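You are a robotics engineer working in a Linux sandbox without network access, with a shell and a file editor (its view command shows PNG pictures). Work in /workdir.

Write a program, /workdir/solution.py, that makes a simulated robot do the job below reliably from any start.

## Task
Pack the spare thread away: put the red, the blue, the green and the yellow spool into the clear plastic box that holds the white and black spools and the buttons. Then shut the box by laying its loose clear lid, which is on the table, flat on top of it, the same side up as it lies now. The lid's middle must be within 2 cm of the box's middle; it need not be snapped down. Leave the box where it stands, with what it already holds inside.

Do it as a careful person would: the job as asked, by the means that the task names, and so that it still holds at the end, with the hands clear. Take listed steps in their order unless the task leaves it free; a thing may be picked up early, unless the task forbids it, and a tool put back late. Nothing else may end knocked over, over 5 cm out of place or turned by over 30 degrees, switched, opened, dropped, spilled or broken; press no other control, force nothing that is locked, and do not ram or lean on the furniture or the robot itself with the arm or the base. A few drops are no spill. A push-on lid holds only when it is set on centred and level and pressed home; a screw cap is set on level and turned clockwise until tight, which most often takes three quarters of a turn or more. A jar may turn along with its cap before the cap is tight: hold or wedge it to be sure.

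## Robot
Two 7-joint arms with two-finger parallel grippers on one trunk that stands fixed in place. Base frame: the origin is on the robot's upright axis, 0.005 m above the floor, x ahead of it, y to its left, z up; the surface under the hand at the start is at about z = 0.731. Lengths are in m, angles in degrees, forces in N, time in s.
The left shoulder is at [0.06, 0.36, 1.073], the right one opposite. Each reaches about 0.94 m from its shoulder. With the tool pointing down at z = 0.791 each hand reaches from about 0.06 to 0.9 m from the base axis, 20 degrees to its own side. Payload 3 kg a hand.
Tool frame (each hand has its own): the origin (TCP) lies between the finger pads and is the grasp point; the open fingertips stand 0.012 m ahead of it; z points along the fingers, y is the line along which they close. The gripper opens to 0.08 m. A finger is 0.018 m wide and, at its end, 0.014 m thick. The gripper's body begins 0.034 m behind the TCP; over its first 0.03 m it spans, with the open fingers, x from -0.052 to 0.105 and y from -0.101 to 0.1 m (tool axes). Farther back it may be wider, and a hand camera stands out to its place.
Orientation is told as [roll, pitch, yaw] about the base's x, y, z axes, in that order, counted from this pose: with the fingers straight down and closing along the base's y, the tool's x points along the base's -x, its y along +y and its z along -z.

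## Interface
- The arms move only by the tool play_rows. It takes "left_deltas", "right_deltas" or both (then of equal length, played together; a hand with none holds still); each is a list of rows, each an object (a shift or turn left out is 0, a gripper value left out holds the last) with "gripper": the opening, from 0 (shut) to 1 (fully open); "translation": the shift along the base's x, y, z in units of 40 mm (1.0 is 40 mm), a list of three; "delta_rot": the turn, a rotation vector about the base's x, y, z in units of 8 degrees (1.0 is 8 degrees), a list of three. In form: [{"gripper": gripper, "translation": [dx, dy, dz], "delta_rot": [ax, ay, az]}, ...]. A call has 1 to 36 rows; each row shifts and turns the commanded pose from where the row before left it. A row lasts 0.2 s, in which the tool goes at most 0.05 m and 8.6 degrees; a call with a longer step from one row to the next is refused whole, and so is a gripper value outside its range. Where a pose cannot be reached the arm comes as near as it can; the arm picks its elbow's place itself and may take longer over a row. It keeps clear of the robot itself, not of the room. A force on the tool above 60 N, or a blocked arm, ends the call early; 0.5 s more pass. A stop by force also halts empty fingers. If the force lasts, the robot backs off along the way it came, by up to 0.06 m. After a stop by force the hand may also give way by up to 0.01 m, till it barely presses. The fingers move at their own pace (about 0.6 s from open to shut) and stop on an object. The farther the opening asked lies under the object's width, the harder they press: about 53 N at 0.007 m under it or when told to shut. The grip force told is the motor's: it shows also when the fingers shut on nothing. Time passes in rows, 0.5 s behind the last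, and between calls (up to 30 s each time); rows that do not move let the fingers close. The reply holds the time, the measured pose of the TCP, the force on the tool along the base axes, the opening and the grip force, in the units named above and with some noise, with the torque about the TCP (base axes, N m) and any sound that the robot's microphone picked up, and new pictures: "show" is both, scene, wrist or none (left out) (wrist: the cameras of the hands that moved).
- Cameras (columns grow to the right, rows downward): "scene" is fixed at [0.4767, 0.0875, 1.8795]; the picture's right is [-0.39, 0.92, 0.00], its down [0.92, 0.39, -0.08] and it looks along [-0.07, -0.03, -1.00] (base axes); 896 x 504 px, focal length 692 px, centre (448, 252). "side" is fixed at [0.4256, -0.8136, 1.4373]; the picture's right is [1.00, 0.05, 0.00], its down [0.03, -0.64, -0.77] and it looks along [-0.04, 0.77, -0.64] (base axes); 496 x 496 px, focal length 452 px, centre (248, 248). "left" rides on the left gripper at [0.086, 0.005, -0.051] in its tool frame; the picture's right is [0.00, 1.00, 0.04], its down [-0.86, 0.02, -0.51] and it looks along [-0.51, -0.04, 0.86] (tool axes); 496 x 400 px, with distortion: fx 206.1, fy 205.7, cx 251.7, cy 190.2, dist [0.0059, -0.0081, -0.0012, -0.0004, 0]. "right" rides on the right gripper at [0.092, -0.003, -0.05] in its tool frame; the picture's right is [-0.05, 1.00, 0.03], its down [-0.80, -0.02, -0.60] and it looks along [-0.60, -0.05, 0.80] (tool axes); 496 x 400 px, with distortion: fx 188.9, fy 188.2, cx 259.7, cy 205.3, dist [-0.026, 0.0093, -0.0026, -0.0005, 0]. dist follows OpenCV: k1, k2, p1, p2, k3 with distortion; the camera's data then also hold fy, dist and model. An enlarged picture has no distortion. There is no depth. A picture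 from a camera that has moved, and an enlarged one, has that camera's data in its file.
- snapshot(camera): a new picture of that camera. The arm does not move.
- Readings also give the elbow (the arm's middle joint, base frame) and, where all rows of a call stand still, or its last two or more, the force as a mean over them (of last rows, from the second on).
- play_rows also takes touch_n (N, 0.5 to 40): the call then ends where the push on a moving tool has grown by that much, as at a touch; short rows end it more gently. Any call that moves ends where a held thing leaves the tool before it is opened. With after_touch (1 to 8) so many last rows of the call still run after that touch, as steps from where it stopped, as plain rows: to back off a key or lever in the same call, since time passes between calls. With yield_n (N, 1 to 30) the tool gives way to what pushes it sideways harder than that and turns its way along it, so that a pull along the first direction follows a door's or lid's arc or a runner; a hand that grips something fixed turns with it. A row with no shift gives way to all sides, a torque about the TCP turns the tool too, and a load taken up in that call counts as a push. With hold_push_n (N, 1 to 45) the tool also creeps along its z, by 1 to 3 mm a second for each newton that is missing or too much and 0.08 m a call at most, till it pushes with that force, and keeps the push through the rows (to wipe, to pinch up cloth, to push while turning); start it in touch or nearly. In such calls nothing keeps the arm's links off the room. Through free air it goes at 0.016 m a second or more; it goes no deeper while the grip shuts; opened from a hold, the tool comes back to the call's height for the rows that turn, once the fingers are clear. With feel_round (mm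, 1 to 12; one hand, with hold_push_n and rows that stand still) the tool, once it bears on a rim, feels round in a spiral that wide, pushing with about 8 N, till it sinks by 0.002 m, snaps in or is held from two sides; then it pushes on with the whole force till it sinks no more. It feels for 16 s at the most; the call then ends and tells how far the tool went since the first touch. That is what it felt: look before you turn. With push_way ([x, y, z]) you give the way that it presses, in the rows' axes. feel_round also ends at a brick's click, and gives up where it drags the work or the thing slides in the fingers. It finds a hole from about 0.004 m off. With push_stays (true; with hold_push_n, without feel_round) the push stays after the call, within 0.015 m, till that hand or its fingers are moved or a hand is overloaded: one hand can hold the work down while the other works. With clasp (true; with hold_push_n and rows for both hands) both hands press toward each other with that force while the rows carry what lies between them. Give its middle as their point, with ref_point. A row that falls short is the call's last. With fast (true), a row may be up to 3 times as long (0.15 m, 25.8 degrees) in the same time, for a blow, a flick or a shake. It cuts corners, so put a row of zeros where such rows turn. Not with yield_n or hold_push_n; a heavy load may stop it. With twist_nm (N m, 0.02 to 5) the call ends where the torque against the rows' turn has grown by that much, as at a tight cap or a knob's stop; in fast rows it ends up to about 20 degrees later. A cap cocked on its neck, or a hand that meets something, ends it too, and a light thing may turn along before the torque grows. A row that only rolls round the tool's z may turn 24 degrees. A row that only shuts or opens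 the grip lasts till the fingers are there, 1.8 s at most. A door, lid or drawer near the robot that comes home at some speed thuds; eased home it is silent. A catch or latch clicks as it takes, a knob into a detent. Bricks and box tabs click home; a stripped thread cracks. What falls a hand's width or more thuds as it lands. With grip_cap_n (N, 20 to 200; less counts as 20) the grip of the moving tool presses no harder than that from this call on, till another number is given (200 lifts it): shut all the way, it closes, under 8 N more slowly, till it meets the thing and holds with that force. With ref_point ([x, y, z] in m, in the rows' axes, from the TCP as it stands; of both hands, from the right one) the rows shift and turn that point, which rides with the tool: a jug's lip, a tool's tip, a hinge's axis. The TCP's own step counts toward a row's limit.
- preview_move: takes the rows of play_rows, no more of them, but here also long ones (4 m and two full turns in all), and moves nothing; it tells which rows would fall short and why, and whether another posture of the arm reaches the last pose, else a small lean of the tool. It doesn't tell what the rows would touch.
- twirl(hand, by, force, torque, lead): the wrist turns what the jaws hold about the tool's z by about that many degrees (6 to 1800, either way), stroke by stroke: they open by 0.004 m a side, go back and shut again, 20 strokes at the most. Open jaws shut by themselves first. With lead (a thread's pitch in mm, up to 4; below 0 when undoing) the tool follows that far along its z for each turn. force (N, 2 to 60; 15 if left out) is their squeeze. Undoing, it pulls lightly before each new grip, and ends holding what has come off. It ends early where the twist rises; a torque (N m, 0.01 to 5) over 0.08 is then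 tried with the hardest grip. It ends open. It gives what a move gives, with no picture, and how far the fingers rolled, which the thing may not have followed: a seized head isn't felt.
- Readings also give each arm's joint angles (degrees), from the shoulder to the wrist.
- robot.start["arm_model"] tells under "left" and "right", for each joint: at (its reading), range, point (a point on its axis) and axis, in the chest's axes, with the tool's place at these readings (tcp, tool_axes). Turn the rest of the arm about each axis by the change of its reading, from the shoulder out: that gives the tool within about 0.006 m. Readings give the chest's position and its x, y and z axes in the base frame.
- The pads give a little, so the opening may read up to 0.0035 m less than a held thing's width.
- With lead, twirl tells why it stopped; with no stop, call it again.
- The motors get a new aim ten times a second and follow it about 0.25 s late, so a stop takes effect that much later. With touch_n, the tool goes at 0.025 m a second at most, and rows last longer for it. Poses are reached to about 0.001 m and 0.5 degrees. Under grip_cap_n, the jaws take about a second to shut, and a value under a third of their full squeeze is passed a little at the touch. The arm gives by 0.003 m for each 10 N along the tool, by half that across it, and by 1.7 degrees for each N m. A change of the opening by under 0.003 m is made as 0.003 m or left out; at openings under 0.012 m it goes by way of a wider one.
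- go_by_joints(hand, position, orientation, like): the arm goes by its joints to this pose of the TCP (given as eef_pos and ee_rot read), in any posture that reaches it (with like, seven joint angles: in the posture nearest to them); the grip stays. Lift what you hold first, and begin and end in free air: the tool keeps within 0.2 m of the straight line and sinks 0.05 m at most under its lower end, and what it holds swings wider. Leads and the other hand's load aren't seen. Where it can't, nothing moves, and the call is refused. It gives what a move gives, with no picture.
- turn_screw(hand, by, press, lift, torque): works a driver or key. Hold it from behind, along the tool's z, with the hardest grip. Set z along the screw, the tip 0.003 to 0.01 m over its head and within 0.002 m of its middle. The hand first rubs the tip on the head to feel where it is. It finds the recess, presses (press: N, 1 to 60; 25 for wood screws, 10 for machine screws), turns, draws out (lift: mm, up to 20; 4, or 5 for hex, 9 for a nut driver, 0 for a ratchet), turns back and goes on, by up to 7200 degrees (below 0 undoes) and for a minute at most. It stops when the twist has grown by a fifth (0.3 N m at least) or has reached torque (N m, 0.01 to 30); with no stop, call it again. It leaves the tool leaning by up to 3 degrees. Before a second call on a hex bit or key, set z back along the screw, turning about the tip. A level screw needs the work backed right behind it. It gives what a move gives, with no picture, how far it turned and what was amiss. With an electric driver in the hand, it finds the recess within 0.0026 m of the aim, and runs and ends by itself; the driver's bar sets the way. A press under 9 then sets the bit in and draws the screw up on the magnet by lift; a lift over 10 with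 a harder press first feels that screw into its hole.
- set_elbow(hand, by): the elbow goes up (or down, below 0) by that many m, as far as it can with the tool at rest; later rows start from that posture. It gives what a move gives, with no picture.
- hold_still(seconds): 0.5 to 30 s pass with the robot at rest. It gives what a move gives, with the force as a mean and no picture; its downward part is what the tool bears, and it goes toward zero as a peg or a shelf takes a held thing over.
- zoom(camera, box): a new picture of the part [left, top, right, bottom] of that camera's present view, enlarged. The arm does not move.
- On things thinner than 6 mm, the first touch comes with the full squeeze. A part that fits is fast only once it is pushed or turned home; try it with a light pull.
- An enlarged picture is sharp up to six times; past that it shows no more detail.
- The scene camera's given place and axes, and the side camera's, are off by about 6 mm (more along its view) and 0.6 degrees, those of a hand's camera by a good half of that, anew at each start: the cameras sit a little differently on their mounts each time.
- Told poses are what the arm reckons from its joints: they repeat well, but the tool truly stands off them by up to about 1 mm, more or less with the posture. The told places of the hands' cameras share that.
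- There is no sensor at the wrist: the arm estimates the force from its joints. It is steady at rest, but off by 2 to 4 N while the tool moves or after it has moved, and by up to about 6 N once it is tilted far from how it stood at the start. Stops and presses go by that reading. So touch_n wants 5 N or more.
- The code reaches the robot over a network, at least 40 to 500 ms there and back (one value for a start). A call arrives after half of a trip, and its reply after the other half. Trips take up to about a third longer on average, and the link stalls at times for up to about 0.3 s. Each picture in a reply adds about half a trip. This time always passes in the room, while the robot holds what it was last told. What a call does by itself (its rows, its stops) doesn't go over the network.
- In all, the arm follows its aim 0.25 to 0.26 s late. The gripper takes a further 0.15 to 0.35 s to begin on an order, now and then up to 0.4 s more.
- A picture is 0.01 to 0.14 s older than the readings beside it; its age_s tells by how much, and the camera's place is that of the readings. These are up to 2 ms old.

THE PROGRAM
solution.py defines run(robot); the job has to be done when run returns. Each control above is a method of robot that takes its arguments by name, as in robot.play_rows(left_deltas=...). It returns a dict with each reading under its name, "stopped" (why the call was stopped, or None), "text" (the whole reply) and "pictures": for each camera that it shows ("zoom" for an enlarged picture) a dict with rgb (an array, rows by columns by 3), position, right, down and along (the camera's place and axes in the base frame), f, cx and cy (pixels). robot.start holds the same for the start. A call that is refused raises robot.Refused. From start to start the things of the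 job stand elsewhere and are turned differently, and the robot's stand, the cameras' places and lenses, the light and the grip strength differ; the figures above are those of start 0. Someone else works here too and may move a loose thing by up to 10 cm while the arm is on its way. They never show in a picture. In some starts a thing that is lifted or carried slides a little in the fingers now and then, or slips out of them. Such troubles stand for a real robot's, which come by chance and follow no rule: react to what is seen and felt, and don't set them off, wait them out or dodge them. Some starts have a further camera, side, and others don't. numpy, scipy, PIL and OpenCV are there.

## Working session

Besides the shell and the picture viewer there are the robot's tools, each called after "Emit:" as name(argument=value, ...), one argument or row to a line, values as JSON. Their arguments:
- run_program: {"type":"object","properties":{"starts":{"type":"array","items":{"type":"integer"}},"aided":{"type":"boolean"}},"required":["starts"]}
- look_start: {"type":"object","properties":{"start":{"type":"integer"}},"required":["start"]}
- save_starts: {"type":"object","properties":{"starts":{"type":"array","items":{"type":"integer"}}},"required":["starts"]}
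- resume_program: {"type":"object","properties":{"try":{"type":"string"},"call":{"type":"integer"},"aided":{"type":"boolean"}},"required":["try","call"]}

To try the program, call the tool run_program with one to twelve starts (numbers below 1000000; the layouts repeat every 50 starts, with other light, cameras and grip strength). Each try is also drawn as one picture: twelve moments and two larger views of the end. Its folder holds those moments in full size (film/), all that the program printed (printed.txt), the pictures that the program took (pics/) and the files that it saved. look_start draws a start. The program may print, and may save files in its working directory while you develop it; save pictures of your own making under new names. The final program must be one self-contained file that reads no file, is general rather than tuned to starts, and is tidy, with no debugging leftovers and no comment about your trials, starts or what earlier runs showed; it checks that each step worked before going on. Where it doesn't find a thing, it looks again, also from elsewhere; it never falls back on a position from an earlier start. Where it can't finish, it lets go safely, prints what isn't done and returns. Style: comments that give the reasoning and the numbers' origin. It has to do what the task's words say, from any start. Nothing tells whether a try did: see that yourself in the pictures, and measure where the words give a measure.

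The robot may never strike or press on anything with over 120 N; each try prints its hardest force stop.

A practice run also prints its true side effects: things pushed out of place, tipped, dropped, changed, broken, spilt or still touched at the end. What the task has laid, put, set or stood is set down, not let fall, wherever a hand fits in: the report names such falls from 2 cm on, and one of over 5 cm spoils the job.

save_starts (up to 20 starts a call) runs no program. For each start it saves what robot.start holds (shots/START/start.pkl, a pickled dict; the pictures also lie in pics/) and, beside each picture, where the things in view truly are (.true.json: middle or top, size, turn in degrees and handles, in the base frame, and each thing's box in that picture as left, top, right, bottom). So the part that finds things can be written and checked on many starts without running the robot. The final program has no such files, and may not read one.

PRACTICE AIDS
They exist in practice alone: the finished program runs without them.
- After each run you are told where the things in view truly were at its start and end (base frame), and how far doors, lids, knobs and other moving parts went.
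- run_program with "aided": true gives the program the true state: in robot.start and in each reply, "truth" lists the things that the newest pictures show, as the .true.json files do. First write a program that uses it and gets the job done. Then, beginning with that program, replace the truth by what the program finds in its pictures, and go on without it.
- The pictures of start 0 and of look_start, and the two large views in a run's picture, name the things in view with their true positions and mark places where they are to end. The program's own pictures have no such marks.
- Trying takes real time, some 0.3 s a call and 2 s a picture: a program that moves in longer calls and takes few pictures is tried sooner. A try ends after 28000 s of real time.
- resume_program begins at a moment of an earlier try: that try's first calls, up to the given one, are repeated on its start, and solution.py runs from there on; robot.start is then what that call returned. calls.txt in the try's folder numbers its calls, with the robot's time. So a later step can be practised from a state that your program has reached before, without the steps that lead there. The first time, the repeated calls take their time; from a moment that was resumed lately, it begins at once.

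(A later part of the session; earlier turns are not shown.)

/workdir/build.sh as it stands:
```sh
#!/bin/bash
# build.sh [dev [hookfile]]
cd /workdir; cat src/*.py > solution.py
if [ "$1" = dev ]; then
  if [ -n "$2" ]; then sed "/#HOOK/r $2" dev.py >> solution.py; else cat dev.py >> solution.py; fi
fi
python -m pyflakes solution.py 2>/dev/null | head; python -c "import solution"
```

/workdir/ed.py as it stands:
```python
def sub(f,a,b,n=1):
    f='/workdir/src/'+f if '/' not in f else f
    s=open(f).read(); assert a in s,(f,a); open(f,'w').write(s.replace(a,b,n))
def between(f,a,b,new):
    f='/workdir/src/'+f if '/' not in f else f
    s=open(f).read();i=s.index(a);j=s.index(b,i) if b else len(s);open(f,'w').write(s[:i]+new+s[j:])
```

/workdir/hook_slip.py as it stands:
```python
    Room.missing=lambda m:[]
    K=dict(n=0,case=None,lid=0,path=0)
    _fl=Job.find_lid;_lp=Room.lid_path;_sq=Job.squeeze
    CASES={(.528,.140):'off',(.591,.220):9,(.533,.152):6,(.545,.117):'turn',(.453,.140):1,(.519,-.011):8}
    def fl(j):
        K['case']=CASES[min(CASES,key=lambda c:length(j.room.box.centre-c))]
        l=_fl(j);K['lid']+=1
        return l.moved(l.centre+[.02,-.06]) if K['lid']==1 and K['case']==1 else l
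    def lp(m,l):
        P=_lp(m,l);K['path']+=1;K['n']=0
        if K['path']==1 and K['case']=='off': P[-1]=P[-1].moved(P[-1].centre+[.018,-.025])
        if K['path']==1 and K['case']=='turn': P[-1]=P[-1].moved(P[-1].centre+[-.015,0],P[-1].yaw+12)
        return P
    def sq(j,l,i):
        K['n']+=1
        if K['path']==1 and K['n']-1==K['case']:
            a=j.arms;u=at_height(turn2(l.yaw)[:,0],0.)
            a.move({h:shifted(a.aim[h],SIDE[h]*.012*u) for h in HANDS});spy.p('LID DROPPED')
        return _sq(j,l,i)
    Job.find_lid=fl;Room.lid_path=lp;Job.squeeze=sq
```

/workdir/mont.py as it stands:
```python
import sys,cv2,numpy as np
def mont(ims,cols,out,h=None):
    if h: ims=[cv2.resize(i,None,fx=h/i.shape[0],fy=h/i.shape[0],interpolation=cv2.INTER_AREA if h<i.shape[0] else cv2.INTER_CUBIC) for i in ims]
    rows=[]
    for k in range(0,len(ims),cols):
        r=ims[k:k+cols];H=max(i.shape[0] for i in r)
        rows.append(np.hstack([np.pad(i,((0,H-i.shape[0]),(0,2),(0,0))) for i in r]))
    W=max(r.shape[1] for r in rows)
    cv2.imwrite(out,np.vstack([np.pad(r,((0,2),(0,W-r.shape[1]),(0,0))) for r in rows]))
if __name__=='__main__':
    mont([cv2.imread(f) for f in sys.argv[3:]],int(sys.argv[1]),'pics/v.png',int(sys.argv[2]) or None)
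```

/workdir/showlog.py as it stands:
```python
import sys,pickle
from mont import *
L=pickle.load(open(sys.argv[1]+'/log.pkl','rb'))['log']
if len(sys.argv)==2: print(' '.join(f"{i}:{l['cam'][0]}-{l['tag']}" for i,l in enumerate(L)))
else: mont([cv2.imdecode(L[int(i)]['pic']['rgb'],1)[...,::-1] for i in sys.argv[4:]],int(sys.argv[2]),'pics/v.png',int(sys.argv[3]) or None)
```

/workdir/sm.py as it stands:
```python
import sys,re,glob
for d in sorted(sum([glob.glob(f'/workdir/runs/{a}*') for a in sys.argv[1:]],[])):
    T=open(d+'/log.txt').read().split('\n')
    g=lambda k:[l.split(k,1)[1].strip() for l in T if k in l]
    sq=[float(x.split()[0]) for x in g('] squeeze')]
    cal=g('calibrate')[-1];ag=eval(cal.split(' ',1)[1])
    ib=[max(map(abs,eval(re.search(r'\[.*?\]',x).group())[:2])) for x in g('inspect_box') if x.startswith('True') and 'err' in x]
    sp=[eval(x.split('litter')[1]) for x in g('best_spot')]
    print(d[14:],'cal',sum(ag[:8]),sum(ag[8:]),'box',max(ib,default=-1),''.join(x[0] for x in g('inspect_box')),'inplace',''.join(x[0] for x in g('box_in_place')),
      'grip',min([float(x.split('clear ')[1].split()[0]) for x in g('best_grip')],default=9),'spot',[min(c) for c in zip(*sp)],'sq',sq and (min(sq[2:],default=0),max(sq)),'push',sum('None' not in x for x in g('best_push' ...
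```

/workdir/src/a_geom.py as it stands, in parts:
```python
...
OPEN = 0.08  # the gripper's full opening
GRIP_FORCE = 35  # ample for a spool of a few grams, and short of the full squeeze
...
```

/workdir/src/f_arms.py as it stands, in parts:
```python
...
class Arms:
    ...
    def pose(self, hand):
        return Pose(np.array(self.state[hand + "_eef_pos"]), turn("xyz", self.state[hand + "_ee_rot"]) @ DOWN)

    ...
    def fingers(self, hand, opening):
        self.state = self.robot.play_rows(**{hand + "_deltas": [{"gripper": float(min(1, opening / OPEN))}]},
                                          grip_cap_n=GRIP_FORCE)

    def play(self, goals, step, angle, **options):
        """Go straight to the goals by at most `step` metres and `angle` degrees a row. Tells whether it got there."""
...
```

```bash
cd /workdir && python sm.py 026; grep -v -e outlines -e squeeze runs/026_start161/log.txt | cut -c1-200 | tail -22; grep -h -A1 'STOP' runs/026*/log.txt | grep feel | cut -c1-90 | head -70
```

```text
026_start151 cal 1004 690 box -1 TTTTT inplace TTTTT grip 0.017 spot [0.013, 0.016, 0.012, 0.009] sq (19.9, 22.6) push 1 lid ['[-2.0, -0.0, 0.0]'] match 0.97
026_start153 cal 811 660 box -1 TTTTT inplace TTTTFT grip 0.022 spot [0.012, 0.015, 0.011, 0.008] sq (14.0, 21.1) push 1 lid ['[-2.0, 2.0, 0.0]'] match 0.95
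026_start156 cal 893 1104 box -1 TTTTT inplace TTTTT grip 0.036 spot [0.01, 0.013, 0.009, 0.007] sq (17.7, 21.3) push 2 lid ['[-4.0, -0.0, 0.0]'] match 0.95
026_start158 cal 708 513 box -1 TTTTT inplace TTTTT grip 0.013 spot [0.008, 0.014, 0.009, 0.005] sq (14.9, 21.6) push 1 lid ['[-2.0, -0.0, 0.0]'] match 0.98
026_start161 cal 536 442 box -1 TTTTT inplace TTTTT grip 0.037 spot [0.012, 0.013, 0.009, 0.009] sq (18.7, 21.2) push 1 lid ['[0.0, 0.0, 0.0]'] match 0.95
026_start167 cal 615 465 box -1 TTTTT inplace TTTTT grip 0.026 spot [0.008, 0.013, 0.009, 0.002] sq (18.5, 21.9) push 1 lid ['[-2.0, 2.0, 0.0]'] match 0.97
026_start168 cal 391 559 box -1 TTTTT inplace TTTTT grip 0.012 spot [0.015, 0.014, 0.01, 0.005] sq (17.3, 23.9) push 1 lid ['[0.0, 0.0, 0.0]'] match 0.96
026_start170 cal 751 450 box -1 TTTTT inplace TTTTT grip 0.019 spot [0.008, 0.012, 0.009, 0.006] sq (15.6, 20.0) push 1 lid ['[0.0, 4.0, 0.0]'] match 0.96
026_start171 cal 850 643 box -1 TTTTT inplace TTTTT grip 0.034 spot [0.011, 0.014, 0.009, 0.003] sq (17.0, 23.0) push 2 lid ['[0.0, 0.0, 0.0]'] match 0.95
026_start177 cal 722 414 box -1 TTTTT inplace TTTTT grip 0.038 spot [0.01, 0.014, 0.008, -0.0] sq (17.3, 22.7) push 1 lid ['[0.0, 0.0, 0.0]'] match 0.94
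146|269.7 [35] feel l [0.4, -0.3, -0.6] [0.3, -0.5, 1.4] 0.0451
148|272.4 [35] best_spot [0.596, 0.014, 0.775] -85 own,wall,fing,litter [0.031, 0.013, 0.009, 0.009]
152|279.1 [36] box_in_place True
154|289.3 STOP play_rows stopped in row 24 (left hand): the force on the tool changed by as much as was asked; the commanded 
154|289.3 [36] feel l [0.2, 0.3, 2.4] [0.4, -0.4, 0.0] 0.0247
163|300.0 [38] inspect_box True [0.5513, -0.0345, 5.4433, 0.2148] r(0.490,-0.030) b(0.499,0.004) -(0.516,-0.073) -(0.550,-0.016) g(0.571,-0.047) y(0.596,0.014) 0.0467 [] 1984 []
171|315.4 [41] find_lid [0.5053, -0.3601, 94.4728, 0.2198]
171|315.4 [41] best_push 0.02 ('right', [0.495, -0.234, 0.748], [0.003, -0.036, 0.0], -0.82, 0.0)
176|332.6 STOP play_rows stopped in row 32 (right hand): the force on the tool changed by as much as was asked; the commanded
176|332.6 [41] feel r [0.0, 0.1, 4.1] [0.0, -1.3, 3.7] 0.0797
189|351.4 [44] find_lid [0.5084, -0.3869, 94.5499, 0.2197]
189|351.4 [44] best_push 0.0 None
198|366.5 [46] lid_around [0.5084, -0.3869, 94.5499, 0.2197] [0.0, -0.0, 0.0]
203|371.5 [48] lid_around [0.5084, -0.3869, 94.5499, 0.2197] [0.0, -0.0, 0.0]
205|382.5 STOP play_rows stopped in row 32 (left hand): the force on the tool changed by as much as was asked; the commanded 
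205|382.5 [48] feel l [0.3, 0.1, 4.4] [0.0, 1.3, 1.6] 0.0797
208|393.4 STOP play_rows stopped in row 32 (right hand): the force on the tool changed by as much as was asked; the commanded
208|393.4 [48] feel r [-0.3, 0.3, 4.8] [-0.3, -1.8, 2.4] 0.0797
214|400.6 [48] lid_path [0.508, -0.387] [0.524, -0.259] [0.551, -0.034] 91 0.0 fault 0.0
227|426.5 [49] box_in_place True
238|446.3 [51] lid_around [0.5513, -0.0325, 5.4433, 0.2195] [0.0, 0.0, 0.0]
239|452.2 END cpu 35
69|126.5 [21] feel l [-0.6, -0.2, 2.4] [-1.2, 1.2, 1.3] 0.024
97|177.9 [26] feel l [1.0, 0.7, 2.4] [-0.2, 0.2, 0.0] 0.0254
125|229.5 [31] feel l [0.4, 0.1, 2.3] [-1.4, 0.2, 2.0] 0.0254
156|289.5 [38] feel l [-0.6, 0.4, 2.3] [-2.1, 0.6, 2.1] 0.0238
178|334.5 [43] feel r [-0.2, -0.1, 4.3] [-1.1, -1.0, -0.3] 0.0799
209|386.6 [50] feel l [-0.2, -0.1, 5.2] [-1.1, 1.6, 4.0] 0.0797
212|396.6 [50] feel r [0.1, -0.4, 5.2] [2.4, -0.6, -1.1] 0.0799
69|146.7 [21] feel r [0.0, 0.4, 2.4] [0.2, 1.3, -0.9] 0.0253
98|210.1 [26] feel l [-0.0, 0.1, 2.3] [-1.1, 0.6, 0.3] 0.0259
126|267.8 [31] feel l [-0.6, -0.1, 2.4] [0.6, 0.5, -0.8] 0.0269
154|323.2 [36] feel l [0.7, 0.1, 2.6] [-1.2, 0.4, -1.1] 0.0269
177|374.4 [41] feel l [-0.1, -0.4, 4.7] [0.5, -1.9, 1.5] 0.08
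208|435.1 [48] feel l [0.6, -0.0, 4.7] [1.0, -1.1, -0.7] 0.08
211|445.9 [48] feel r [-0.1, -0.3, 4.8] [-0.4, 1.0, 0.9] 0.0795
69|135.3 [21] feel l [-0.8, 0.7, 2.7] [1.8, -1.1, 1.1] 0.0252
97|187.5 [26] feel l [0.6, 0.4, 2.4] [0.4, -0.8, 0.5] 0.025
126|245.5 [31] feel r [0.6, -0.4, 1.9] [2.4, 0.3, 2.5] 0.0233
155|303.6 [36] feel l [0.0, -0.1, 2.1] [1.2, -1.0, 1.5] 0.025
195|382.0 [44] feel r [-0.2, 0.0, 3.7] [1.6, 1.8, 3.0] 0.0799
224|436.5 [51] feel l [0.7, 0.3, 4.4] [-0.8, -2.9, -0.1] 0.08
227|447.1 [51] feel r [-0.4, -0.3, 4.4] [1.6, 1.1, 2.6] 0.0799
69|124.3 [21] feel l [0.7, -0.5, 2.2] [-2.0, 0.0, 0.3] 0.0231
97|173.8 [26] feel l [0.2, -0.2, 2.0] [-2.6, -0.2, 0.8] 0.0231
125|220.3 [31] feel l [-0.2, -0.4, 1.4] [-1.8, -0.9, -1.1] 0.0231
153|268.2 [36] feel l [-0.7, 0.2, 2.3] [-0.7, -1.7, 0.8] 0.0221
175|306.9 [41] feel r [0.3, -0.2, 4.4] [1.6, -0.6, 0.4] 0.08
204|354.8 [48] feel l [0.8, -0.6, 4.1] [-1.2, -0.2, -0.2] 0.08
207|364.9 [48] feel r [0.0, 0.1, 4.5] [-1.4, 0.7, 1.9] 0.08
69|130.5 [21] feel r [-0.3, 0.6, 2.3] [1.1, -2.8, 1.8] 0.0252
98|186.6 [26] feel l [1.5, -0.9, 2.9] [0.9, 0.3, -0.3] 0.024
126|237.4 [31] feel l [-0.1, -0.1, 1.8] [-0.7, -0.3, 1.3] 0.0252
154|289.3 [36] feel l [0.2, 0.3, 2.4] [0.4, -0.4, 0.0] 0.0247
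176|332.6 [41] feel r [0.0, 0.1, 4.1] [0.0, -1.3, 3.7] 0.0797
205|382.5 [48] feel l [0.3, 0.1, 4.4] [0.0, 1.3, 1.6] 0.0797
208|393.4 [48] feel r [-0.3, 0.3, 4.8] [-0.3, -1.8, 2.4] 0.0797
69|136.6 [21] feel r [0.0, 0.0, 1.7] [-1.2, -2.0, 1.9] 0.0215
98|200.5 [26] feel l [-0.6, -0.8, 2.0] [0.2, -0.6, -1.6] 0.0231
126|255.2 [31] feel l [-0.8, 0.7, 1.9] [0.5, -0.5, -0.9] 0.0231
154|310.9 [36] feel l [0.6, -0.4, 1.8] [0.6, -0.8, -0.6] 0.0224
176|356.9 [41] feel r [-0.3, -0.2, 4.4] [0.8, 0.1, -0.6] 0.0799
208|418.4 [48] feel l [-0.3, -0.0, 4.5] [1.4, -0.9, -1.9] 0.0799
211|428.9 [48] feel r [-0.6, 0.0, 5.1] [-1.4, -1.7, 1.1] 0.0799
69|125.6 [21] feel l [0.9, 0.1, 2.0] [-0.3, -1.8, 0.2] 0.0261
97|178.1 [26] feel l [0.2, -1.0, 2.5] [-1.1, -1.4, -0.5] 0.0254
125|231.4 [31] feel l [0.8, -0.0, 2.1] [-1.1, -0.3, 1.1] 0.0274
153|286.7 [36] feel l [-0.1, 0.3, 2.6] [0.1, -0.5, -0.2] 0.0264
177|330.1 [41] feel r [0.1, 0.1, 3.2] [0.2, -1.8, 2.2] 0.0799
211|386.2 [48] feel l [0.5, -0.0, 4.5] [-0.6, -1.5, -0.4] 0.0799
214|397.3 [48] feel r [-0.0, -0.2, 4.2] [-0.7, -0.7, 0.8] 0.0799
69|124.8 [21] feel l [0.1, -0.4, 2.0] [0.6, -0.4, 1.1] 0.0236
97|176.4 [26] feel l [1.0, -0.4, 2.4] [0.3, 0.3, -0.4] 0.0243
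125|231.0 [31] feel l [0.5, -0.8, 1.9] [-0.5, 0.1, -2.3] 0.0251
153|282.9 [36] feel l [1.0, -1.1, 1.8] [0.9, -0.2, 0.9] 0.0239
175|325.2 [41] feel r [0.0, -0.4, 4.0] [-1.8, -2.3, -0.4] 0.0802
206|379.6 [48] feel l [-0.5, -0.2, 4.3] [-0.1, -0.5, 0.1] 0.0802
209|389.8 [48] feel r [-0.4, -0.5, 4.7] [-0.6, -0.8, 1.5] 0.0802
69|125.2 [21] feel l [0.1, 0.5, 1.9] [1.9, 0.1, 0.6] 0.0256
97|177.7 [26] feel l [1.2, -0.8, 2.2] [1.0, -0.3, 0.0] 0.0248
126|236.1 [31] feel r [0.2, -0.2, 2.0] [-3.0, -1.0, -1.5] 0.0248
156|300.1 [36] feel r [0.4, 0.1, 2.1] [-1.2, 0.2, -1.0] 0.0245
179|348.2 [41] feel r [0.6, 0.1, 4.2] [-1.7, -0.6, 0.6] 0.0799
197|387.0 [44] feel r [-0.6, 0.1, 4.2] [-3.9, -2.5, -0.1] 0.0799
228|438.4 [51] feel l [0.2, -0.3, 5.4] [-1.0, -0.1, 1.7] 0.0799
231|448.9 [51] feel r [-0.2, 0.3, 5.3] [-2.5, 0.2, -0.4] 0.0799
69|144.6 [21] feel l [-0.5, -1.4, 1.3] [1.2, -2.2, -0.1] 0.0237
97|202.2 [26] feel l [1.2, -0.5, 1.6] [1.0, 0.4, 0.1] 0.0241
125|259.8 [31] feel l [0.1, 0.0, 2.0] [-0.3, -1.8, 1.4] 0.0226
153|316.5 [36] feel l [0.5, -0.2, 1.9] [1.2, -0.6, -2.0] 0.0229
175|363.7 [41] feel r [0.1, 0.4, 4.6] [-2.6, 4.2, 2.4] 0.08
207|426.2 [48] feel l [0.2, -0.5, 5.4] [0.5, 0.4, 0.3] 0.08
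```

```bash
cd /workdir && grep STOP runs/026_start161/log.txt | cut -c1-140; ls runs/026_start161; sed -n '200,210p' runs/026_start161/calls.txt | cut -c1-400; grep -i -n 'force\|stop' runs/026_start161/calls.txt | cut -c1-300 | head -20; cat runs/026_start161/printed.txt
```

```text
69|130.5 STOP play_rows stopped in row 23 (right hand): the force on the tool changed by as much as was asked; the commanded
92|170.0 STOP play_rows stopped in row 1 (left hand): the force on the tool passed its limit at 60 N (the readings are from 
98|186.6 STOP play_rows stopped in row 24 (left hand): the force on the tool changed by as much as was asked; the commanded 
126|237.4 STOP play_rows stopped in row 24 (left hand): the force on the tool changed by as much as was asked; the commanded 
154|289.3 STOP play_rows stopped in row 24 (left hand): the force on the tool changed by as much as was asked; the commanded 
176|332.6 STOP play_rows stopped in row 32 (right hand): the force on the tool changed by as much as was asked; the commanded
205|382.5 STOP play_rows stopped in row 32 (left hand): the force on the tool changed by as much as was asked; the commanded 
208|393.4 STOP play_rows stopped in row 32 (right hand): the force on the tool changed by as much as was asked; the commanded
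calls.txt
film
film.png
log.pkl
log.txt
pics
printed.txt
solution.py
200 370.1 s hold_still
201 370.3 s zoom
202 371.5 s hold_still
203 371.7 s zoom
204 375.4 s play_rows
205 382.5 s play_rows
206 383.4 s play_rows
207 386.2 s play_rows
208 393.4 s play_rows
209 394.2 s play_rows
210 395.4 s hold_still
```

```bash
cd /workdir && awk -F'|' '$1>=78 && $1<=108' runs/026_start161/log.txt | cut -c1-200; sed -n '84,96p' runs/026_start161/calls.txt; grep -h -B4 -A3 'passed its limit' runs/0[12]*/log.txt | cut -c1-190; python showlog.py runs/026_start161 3 330 24 25 26
```

```text
79|147.1 outlines [0.98, 0.5, 0.4] [0.5512, -0.0344, 5.4297, 0.212]
79|147.1 [23] inspect_box True [0.5513, -0.0345, 5.3605, 0.2147] r(0.490,-0.030) -(0.516,-0.073) -(0.550,-0.016) 0.0467 [] 1084 []
79|147.1 [23] best_grip g(0.498,0.264) left [0.498, 0.264, 0.771] -55 -1.0 clear 0.037 [0.37, -42.67]
85|155.9 [24] note_spools g(0.497,0.265)
88|158.8 [25] note_spools g(0.497,0.265)
90|167.9 [25] feel l [0.4, -0.1, -0.5] [0.6, 0.2, -0.2] 0.0451
92|170.0 STOP play_rows stopped in row 1 (left hand): the force on the tool passed its limit at 60 N (the readings are from 
92|170.0 [25] best_spot [0.569, -0.047, 0.775] -65 own,wall,fing,litter [0.012, 0.035, 0.014, 0.01]
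96|176.3 [26] box_in_place True
98|186.6 STOP play_rows stopped in row 24 (left hand): the force on the tool changed by as much as was asked; the commanded 
98|186.6 [26] feel l [1.5, -0.9, 2.9] [0.9, 0.3, -0.3] 0.024
107|197.2 outlines [0.98, 0.5, 0.4] [0.5528, -0.0345, 5.3605, 0.212]
107|197.2 [28] inspect_box True [0.5513, -0.0345, 5.4377, 0.2147] r(0.490,-0.030) -(0.516,-0.073) -(0.550,-0.016) g(0.571,-0.047) 0.0467 [] 1280 []
107|197.2 [28] best_grip b(0.550,0.229) left [0.55, 0.229, 0.771] -60 -1.0 clear 0.077 [0.43, -45.04]
84 155.9 s hold_still
85 156.1 s zoom
86 157.7 s play_rows
87 158.8 s hold_still
88 159.0 s zoom
89 160.0 s play_rows
90 167.9 s play_rows
91 168.8 s play_rows
92 170.0 s play_rows
93 172.2 s play_rows
94 175.1 s play_rows
95 176.3 s hold_still
96 176.4 s zoom
0|0 [-1] __init__ None
14|19.8 [3] fit_slab ('err', [-0.0, 4.1, -0.3, -2.0]) 4
16|25.6 STOP play_rows stopped in row 11 (left hand): the force on the tool changed by as much as was asked; the commanded 
16|25.6 [3] feel True l [0.4, 0.4, 4.8] [0.0, -1.3, -1.5] 0.08
18|29.2 STOP play_rows stopped in row 10 (right hand): the force on the tool passed its limit at 60 N (the readings are fro
18|29.2 [3] feel True r [-0.5, -0.0, 5.4] [-1.0, 1.1, -2.1] 0.08
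20|32.9 [3] squeeze 14.0 [2.0, 13.0, 3.0] [0.0, -15.0, 1.0]
20|32.9 [3] squeeze ([1.0, 1.0, 1.0], 0, 0) ([1.6, 0.8, 2.1], [0.1, 0.7, -0.1]) ([-0.2, -0.5, -1.3], [0.4, 0.6, 0.0])
--
22|42.3 [3] squeeze ([0.0, -4.0, -98.0], -1, 0) ([-5.1, 0.8, 2.8], [0.1, 0.4, -0.2]) ([-3.3, 1.0, 0.7], [0.3, 0.1, -0.3])
36|64.8 [6] fit_slab ('err', [1.6, 5.3, 0.0, -2.0]) 4
38|70.6 STOP play_rows stopped in row 11 (left hand): the force on the tool changed by as much as was asked; the commanded 
38|70.6 [6] feel True l [0.6, 0.0, 4.8] [0.8, -0.2, 0.0] 0.08
40|74.2 STOP play_rows stopped in row 10 (right hand): the force on the tool passed its limit at 60 N (the readings are fro
40|74.2 [6] feel True r [-0.4, -0.4, 5.7] [-2.7, 2.1, -3.2] 0.08
42|77.9 [6] squeeze 11.4 [4.0, 10.0, 1.0] [-1.0, -12.0, 1.0]
42|77.9 [6] squeeze ([0.0, 2.0, -0.0], 0, 0) ([2.2, 1.1, 2.0], [0.2, 0.4, -0.1]) ([-0.2, 0.7, 0.2], [0.1, 0.3, 0.1])
--
187|292.4 outlines [0.89, 0.46, 0.33] [0.4285, -0.3291, 83.5385, 0.2158]
187|292.4 [45] lid_around [0.4285, -0.3291, 83.5385, 0.2158] [2.0, 0.0, 0.0]
189|298.2 STOP play_rows stopped in row 15 (left hand): the force on the tool changed by as much as was asked; the commanded 
189|298.2 [45] feel l [0.3, 0.0, 5.1] [0.8, -3.0, 2.1] 0.0799
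192|304.2 STOP play_rows stopped in row 15 (right hand): the force on the tool passed its limit at 60 N (the readings are fro
192|304.2 [45] feel r [0.9, 0.7, 4.7] [0.5, 0.1, 1.9] 0.0799
195|308.6 [45] squeeze 14.1 [0.0, 14.0, 3.0] [-3.0, -14.0, 1.0]
196|309.4 [45] squeeze 17.4 [0.0, 17.0, 4.0] [-2.0, -18.0, 1.0]
--
79|147.1 [23] best_grip g(0.498,0.264) left [0.498, 0.264, 0.771] -55 -1.0 clear 0.037 [0.37, -42.67]
85|155.9 [24] note_spools g(0.497,0.265)
88|158.8 [25] note_spools g(0.497,0.265)
90|167.9 [25] feel l [0.4, -0.1, -0.5] [0.6, 0.2, -0.2] 0.0451
92|170.0 STOP play_rows stopped in row 1 (left hand): the force on the tool passed its limit at 60 N (the readings are from 
92|170.0 [25] best_spot [0.569, -0.047, 0.775] -65 own,wall,fing,litter [0.012, 0.035, 0.014, 0.01]
96|176.3 [26] box_in_place True
98|186.6 STOP play_rows stopped in row 24 (left hand): the force on the tool changed by as much as was asked; the commanded 
```

View /workdir/pics/v.png

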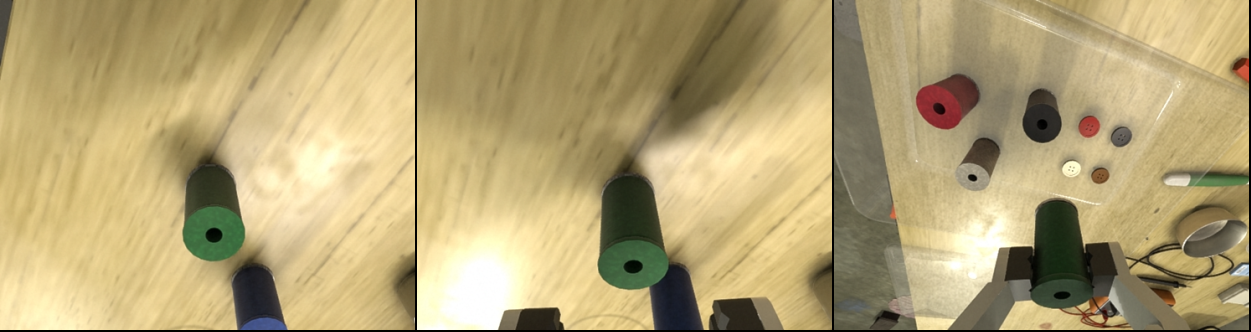

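```bash
cd /workdir && python - <<'E'
from ed import *
between('f_arms.py','    def fingers(','    def play(','''    def fingers(self, hand, opening):
        """A jolt as the fingers meet something may halt them, and then the order is given once more."""
        rows = {hand + "_deltas": [{"gripper": float(min(1, opening / OPEN))}]}
        for _ in range(2):
            self.state = self.robot.play_rows(**rows, grip_cap_n=GRIP_FORCE)
            if not self.state["stopped"]:
                break
            self.aim[hand] = self.pose(hand)

''')
E
for d in runs/026*; do echo $d $(grep -c best_grip $d/log.txt) $(grep best_grip $d/log.txt | awk '{print $4}') $(grep -m1 find_lid $d/log.txt | cut -d' ' -f4-6) $(grep -m1 inspect_box $d/log.txt | cut -d' ' -f5-7); done; ./build.sh dev
```

```text
runs/026_start151 4 r(0.431,0.376) y(0.562,0.375) g(0.469,0.183) b(0.625,0.388) [0.414, -0.395, 86.0736, [0.4816, -0.0605, 78.5699,
runs/026_start153 4 r(0.334,0.327) g(0.356,0.415) b(0.425,0.442) y(0.546,0.238) [0.333, -0.3524, 86.1652, [0.4165, 0.0294, 170.5015,
runs/026_start156 4 b(0.390,0.491) r(0.444,0.387) g(0.373,0.257) y(0.528,0.240) [0.3394, -0.3329, 86.4996, [0.4076, -0.0149, 58.0142,
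runs/026_start158 4 g(0.529,0.325) r(0.459,0.266) y(0.503,0.217) b(0.542,0.268) [0.3804, -0.3587, 91.3571, [0.428, -0.0677, 7.4675,
runs/026_start161 4 r(0.430,0.204) g(0.498,0.264) b(0.550,0.229) y(0.593,0.378) [0.5053, -0.3601, 94.4728, [0.5512, -0.0344, 5.4297,
runs/026_start167 4 r(0.385,0.238) y(0.454,0.537) g(0.501,0.401) b(0.532,0.342) [0.4713, -0.2783, 95.9195, [0.4692, 0.0133, 119.0169,
runs/026_start168 4 b(0.545,0.390) y(0.661,0.379) r(0.530,0.124) g(0.560,0.447) [0.5822, -0.4405, 92.6317, [0.6719, 0.0841, 92.7442,
runs/026_start170 4 g(0.475,0.483) y(0.529,0.448) b(0.537,0.390) r(0.613,0.476) [0.4356, -0.3018, 88.0732, [0.5089, 0.0128, 83.6337,
runs/026_start171 4 r(0.412,0.357) y(0.562,0.390) g(0.408,0.241) b(0.432,0.144) [0.4213, -0.3927, 87.8573, [0.5093, -0.0971, 94.7223,
runs/026_start177 4 y(0.568,0.532) r(0.606,0.315) g(0.428,0.262) b(0.475,0.214) [0.4611, -0.2607, 92.9582, [0.5543, 0.0243, 99.346,
```

```bash
cd /workdir && ./build.sh dev hook_slip.py
```

```text
(no output)
```

Emit:
run_program(
  starts=[119,124,115,126],
  aided=true,
)

```text
start 119: the program ran to its end; ended at 351 s after 185 calls; force stops 0; side effects: none; picture: runs/027_start119/film.png
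truly, at the start (base frame, m): thread spool middle [0.42, 0.422, 0.746], turned -173.0 degrees; clear sewing box middle [0.453, 0.14, 0.76], turned -130.0 degrees; thread spool middle [0.499, 0.355, 0.746], turned -17.0 degrees; thread spool middle [0.559, 0.358, 0.746], turned 171.0 degrees; thread spool middle [0.578, 0.435, 0.746], turned -62.0 degrees; sewing box lid middle [0.4, -0.291, 0.728], turned -90.0 degrees; thread spool middle [0.452, 0.191, 0.75], turned -130.0 degrees; thread spool middle [0.467, 0.127, 0.75], turned -130.0 degrees; scrap circuit board middle [0.701, 0.394, 0.729], turned -86.0 degrees; scrap tray middle [0.698, 0.447, 0.738], turned -86.0 degrees; coat button middle [0.403, 0.126, 0.729], turned -130.0 degrees; scrap circuit board middle [0.698, 0.448, 0.729], turned -86.0 degrees; lid middle [0.854, -0.001, 0.837], turned -97.0 degrees; scrap circuit board middle [0.694, 0.501, 0.729], turned -86.0 degrees; small steel dish middle [0.717, -0.006, 0.737], turned -104.0 degrees; coat button middle [0.436, 0.098, 0.729], turned -130.0 degrees
truly, at the end (base frame, m): thread spool middle [0.42, 0.422, 0.746], turned -173.0 degrees; clear sewing box middle [0.452, 0.141, 0.76], turned -130.0 degrees; thread spool middle [0.499, 0.355, 0.746], turned -17.0 degrees; thread spool middle [0.559, 0.358, 0.746], turned 171.0 degrees; thread spool middle [0.578, 0.435, 0.746], turned -62.0 degrees; sewing box lid middle [0.451, 0.141, 0.796], turned -131.0 degrees
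truly, parts that move: kitchen scale tare button slides from 0 (shut) to 2 (open) mm: -0 at the start, -0 to -0 on the way, -0 at the end; multimeter dial turns from 0 (shut) to 100 (open) degrees: 0 at the start, 0 to 0 on the way, 0 at the end; soldering station switch turns from 0 (shut) to 16 (open) degrees: -0 at the start, -0 to -0 on the way, -0 at the end; heat dial turns from 0 (shut) to 100 (open) degrees: 0 at the start, 0 to 0 on the way, 0 at the end
Looking again: the lid isn't where it was seen
Looking again: the lid slipped

start 124: the program ran to its end; ended at 237 s after 143 calls; force stops 0; side effects: none; picture: runs/027_start124/film.png
truly, at the start (base frame, m): thread spool middle [0.425, 0.402, 0.73], turned 120.0 degrees; clear sewing box middle [0.591, 0.22, 0.742], turned -98.0 degrees; thread spool middle [0.422, 0.246, 0.73], turned -82.0 degrees; thread spool middle [0.569, 0.469, 0.73], turned 156.0 degrees; thread spool middle [0.444, 0.494, 0.73], turned -68.0 degrees; sewing box lid middle [0.456, -0.273, 0.711], turned -91.0 degrees; coat button middle [0.553, 0.151, 0.712], turned -98.0 degrees; coat button middle [0.595, 0.145, 0.712], turned -98.0 degrees; coat button middle [0.557, 0.181, 0.712], turned -98.0 degrees; coat button middle [0.599, 0.175, 0.712], turned -98.0 degrees; thread spool middle [0.61, 0.217, 0.734], turned -98.0 degrees; cleaning brush middle [0.74, 0.048, 0.715], turned 13.0 degrees; cross-head screwdriver middle [0.747, 0.109, 0.712], turned -3.0 degrees; thread spool middle [0.564, 0.261, 0.734], turned -98.0 degrees; star screwdriver middle [0.745, 0.146, 0.712], turned 0.0 degrees; small steel dish middle [0.779, -0.018, 0.72], turned -91.0 degrees
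truly, at the end (base frame, m): thread spool middle [0.425, 0.402, 0.73], turned 120.0 degrees; clear sewing box middle [0.592, 0.22, 0.742], turned -98.0 degrees; thread spool middle [0.422, 0.246, 0.73], turned -82.0 degrees; thread spool middle [0.569, 0.469, 0.73], turned 156.0 degrees; thread spool middle [0.444, 0.494, 0.73], turned -68.0 degrees; sewing box lid middle [0.589, 0.219, 0.782], turned -98.0 degrees; pen middle [0.173, 0.943, 0.891], turned -5.0 degrees
truly, parts that move: multimeter dial turns from 0 (shut) to 100 (open) degrees: 0 at the start, 0 to 0 on the way, 0 at the end
Looking again: the lid slipped

start 115: the program ran to its end; ended at 466 s after 241 calls; force stops 1, the hardest at 60 N; side effects: none; picture: runs/027_start115/film.png
truly, at the start (base frame, m): thread spool middle [0.481, 0.364, 0.757], turned 55.0 degrees; clear sewing box middle [0.533, 0.152, 0.768], turned 37.0 degrees; thread spool middle [0.65, 0.371, 0.757], turned -49.0 degrees; thread spool middle [0.557, 0.493, 0.757], turned 111.0 degrees; thread spool middle [0.5, 0.433, 0.757], turned -142.0 degrees; sewing box lid middle [0.427, -0.329, 0.736], turned -96.0 degrees; thread spool middle [0.522, 0.102, 0.761], turned 37.0 degrees; thread spool middle [0.521, 0.167, 0.761], turned 37.0 degrees; coat button middle [0.584, 0.155, 0.738], turned 37.0 degrees; star screwdriver middle [0.763, 0.066, 0.737], turned -5.0 degrees; cross-head screwdriver middle [0.775, 0.036, 0.737], turned 5.0 degrees; flat screwdriver middle [0.766, 0.093, 0.737], turned -2.0 degrees; coat button middle [0.61, 0.174, 0.738], turned 37.0 degrees; cleaning brush middle [0.796, -0.03, 0.74], turned 12.0 degrees; coat button middle [0.558, 0.189, 0.738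], turned 37.0 degrees; coat button middle [0.584, 0.208, 0.738], turned 37.0 degrees
truly, at the end (base frame, m): thread spool middle [0.481, 0.364, 0.757], turned 55.0 degrees; clear sewing box middle [0.533, 0.152, 0.768], turned 37.0 degrees; thread spool middle [0.65, 0.371, 0.757], turned -49.0 degrees; thread spool middle [0.557, 0.493, 0.757], turned 111.0 degrees; thread spool middle [0.5, 0.433, 0.757], turned -142.0 degrees; sewing box lid middle [0.533, 0.152, 0.805], turned -143.0 degrees; pen middle [0.28, 0.997, 0.919], turned 1.0 degrees; repair ticket middle [0.063, 1.011, 0.915], turned -58.0 degrees
truly, parts that move: multimeter dial turns from 0 (shut) to 100 (open) degrees: 0 at the start, 0 to 0 on the way, 0 at the end
Looking again: the lid slipped
Looking again: a move was stopped: stopped in row 26 (right hand): the force on the tool passed its limit at 60 N (the readings are from after the stop); the commanded pose is now the measured one

start 126: the program ran to its end; ended at 535 s after 280 calls; force stops 0; side effects: none; picture: runs/027_start126/film.png
truly, at the start (base frame, m): thread spool middle [0.571, 0.144, 0.824], turned 127.0 degrees; clear sewing box middle [0.519, -0.011, 0.838], turned 154.0 degrees; thread spool middle [0.427, 0.165, 0.824], turned -95.0 degrees; thread spool middle [0.5, 0.267, 0.824], turned -75.0 degrees; thread spool middle [0.488, 0.371, 0.824], turned 118.0 degrees; sewing box lid middle [0.419, -0.437, 0.803], turned -95.0 degrees; coat button middle [0.46, 0.054, 0.804], turned 154.0 degrees; coat button middle [0.491, 0.038, 0.804], turned 154.0 degrees; thread spool middle [0.573, 0.004, 0.828], turned 154.0 degrees; coat button middle [0.439, 0.011, 0.804],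 turned 154.0 degrees; coat button middle [0.47, -0.004, 0.804], turned 154.0 degrees; thread spool middle [0.51, -0.03, 0.828], turned 154.0 degrees; scrap circuit board middle [0.776, 0.227, 0.804], turned -94.0 degrees; scrap tray middle [0.779, 0.285, 0.814], turned -94.0 degrees; scrap circuit board middle [0.78, 0.286, 0.804], turned -94.0 degrees; scrap circuit board middle [0.784, 0.345, 0.804], turned -94.0 degrees
truly, at the end (base frame, m): thread spool middle [0.571, 0.144, 0.824], turned 127.0 degrees; clear sewing box middle [0.519, -0.009, 0.838], turned 154.0 degrees; thread spool middle [0.427, 0.165, 0.824], turned -95.0 degrees; thread spool middle [0.5, 0.267, 0.824], turned -75.0 degrees; thread spool middle [0.488, 0.371, 0.824], turned 118.0 degrees; sewing box lid middle [0.519, -0.009, 0.878], turned -26.0 degrees
truly, parts that move: multimeter dial turns from 0 (shut) to 100 (open) degrees: 0 at the start, 0 to 0 on the way, 0 at the end
Looking again: the lid slipped
Looking again: the box doesn't show under the lid
```

```bash
cd /workdir && grep -v -e outlines -e squeeze runs/027_start115/log.txt | cut -c1-170 | tail -28; grep -v -e outlines -e squeeze runs/022_start115/log.txt | cut -c1-170 | tail -22 | head -12
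```

```text
122|222.0 STOP play_rows stopped in row 4 (right hand): the force on the tool changed by as much as was asked; the commanded 
122|222.0 [31] feel r [-0.1, 0.2, 46.5] [-0.3, -0.2, 0.8] 0.0802
132|242.5 [34] find_lid ('err', [-16.0, -9.0, 5.0, -4.4])
137|261.8 STOP play_rows stopped in row 33 (right hand): the force on the tool changed by as much as was asked; the commanded
138|263.2 STOP play_rows stopped in row 4 (right hand): the force on the tool changed by as much as was asked; the commanded 
138|263.2 [34] feel r [0.2, 0.2, 39.2] [0.6, 0.0, 1.0] 0.0802
148|284.1 [37] find_lid ('err', [-0.1, -0.5, -0.3, -2.6])
154|311.6 STOP play_rows stopped in row 32 (right hand): the force on the tool changed by as much as was asked; the commanded
154|311.6 [37] feel r [0.3, 0.3, 3.5] [1.2, 0.8, -1.9] 0.0802
155|317.3 STOP play_rows stopped in row 26 (right hand): the force on the tool passed its limit at 60 N (the readings are fro
164|330.7 [40] find_lid ('err', [-0.6, -0.2, -0.2, -2.6])
164|330.7 [40] best_push 0.016 ('left', [0.562, -0.046, 0.747], [-0.021, -0.041, 0.0], -0.82, 0.0)
170|352.6 STOP play_rows stopped in row 33 (left hand): the force on the tool changed by as much as was asked; the commanded 
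170|352.6 [40] feel l [-0.6, -0.4, 4.2] [-1.0, 0.0, -0.6] 0.0802
183|372.5 [43] find_lid ('err', [-0.1, 0.4, -0.5, -2.7])
183|372.5 [43] best_push 0.0 None
195|387.5 [45] lid_around ('err', [-2.1, 2.4, -0.5, -2.7]) [-2.0, 2.0, 0.0]
200|392.1 [47] lid_around ('err', [-2.1, 2.4, -2.5, -2.7]) [-2.0, 2.0, -2.0]
202|402.4 STOP play_rows stopped in row 31 (left hand): the force on the tool changed by as much as was asked; the commanded 
202|402.4 [47] feel l [0.1, -0.3, 5.2] [-1.6, 0.5, 1.4] 0.0802
205|411.8 STOP play_rows stopped in row 26 (right hand): the force on the tool changed by as much as was asked; the commanded
205|411.8 [47] feel r [-0.1, -0.1, 5.1] [0.7, 0.1, -0.1] 0.0802
212|419.4 [47] lid_path [0.49, -0.189] [0.506, -0.065] [0.533, 0.153] -26 0.0 fault 0.0
225|440.4 [48] box_in_place False
227|441.6 [49] box_in_place False
229|442.8 [50] box_in_place True
240|460.9 [52] lid_around ('err', [-1.9, 0.5, -0.4, -4.4]) [-2.0, 0.0, 0.0]
241|465.9 END cpu 36
137|267.2 [34] feel r [0.5, 0.5, 41.4] [0.0, 0.4, -0.1] 0.0802
147|287.7 [37] find_lid ('err', [-0.5, 0.6, -0.4, -2.4])
153|315.0 STOP play_rows stopped in row 32 (right hand): the force on the tool changed by as much as was asked; the commanded
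153|315.0 [37] feel r [-0.3, -0.6, 2.8] [0.3, 0.6, 0.5] 0.0802
163|335.5 [40] find_lid ('err', [-0.2, 0.5, -0.5, -2.4])
163|335.5 [40] best_push 0.005 ('left', [0.571, -0.054, 0.747], [-0.012, -0.023, 0.0], -0.82, 0.0)
169|357.9 STOP play_rows stopped in row 32 (left hand): the force on the tool changed by as much as was asked; the commanded 
169|357.9 [40] feel l [0.3, -0.5, 4.0] [-1.5, -0.7, 0.0] 0.0798
182|377.6 [43] find_lid ('err', [-0.4, 0.3, -0.4, -2.8])
182|377.6 [43] best_push 0.0 None
194|392.9 [45] lid_around ('err', [-2.4, 2.3, -0.4, -2.8]) [-2.0, 2.0, 0.0]
199|397.8 [47] lid_around ('err', [-2.4, 2.3, -2.4, -2.8]) [-2.0, 2.0, -2.0]
```

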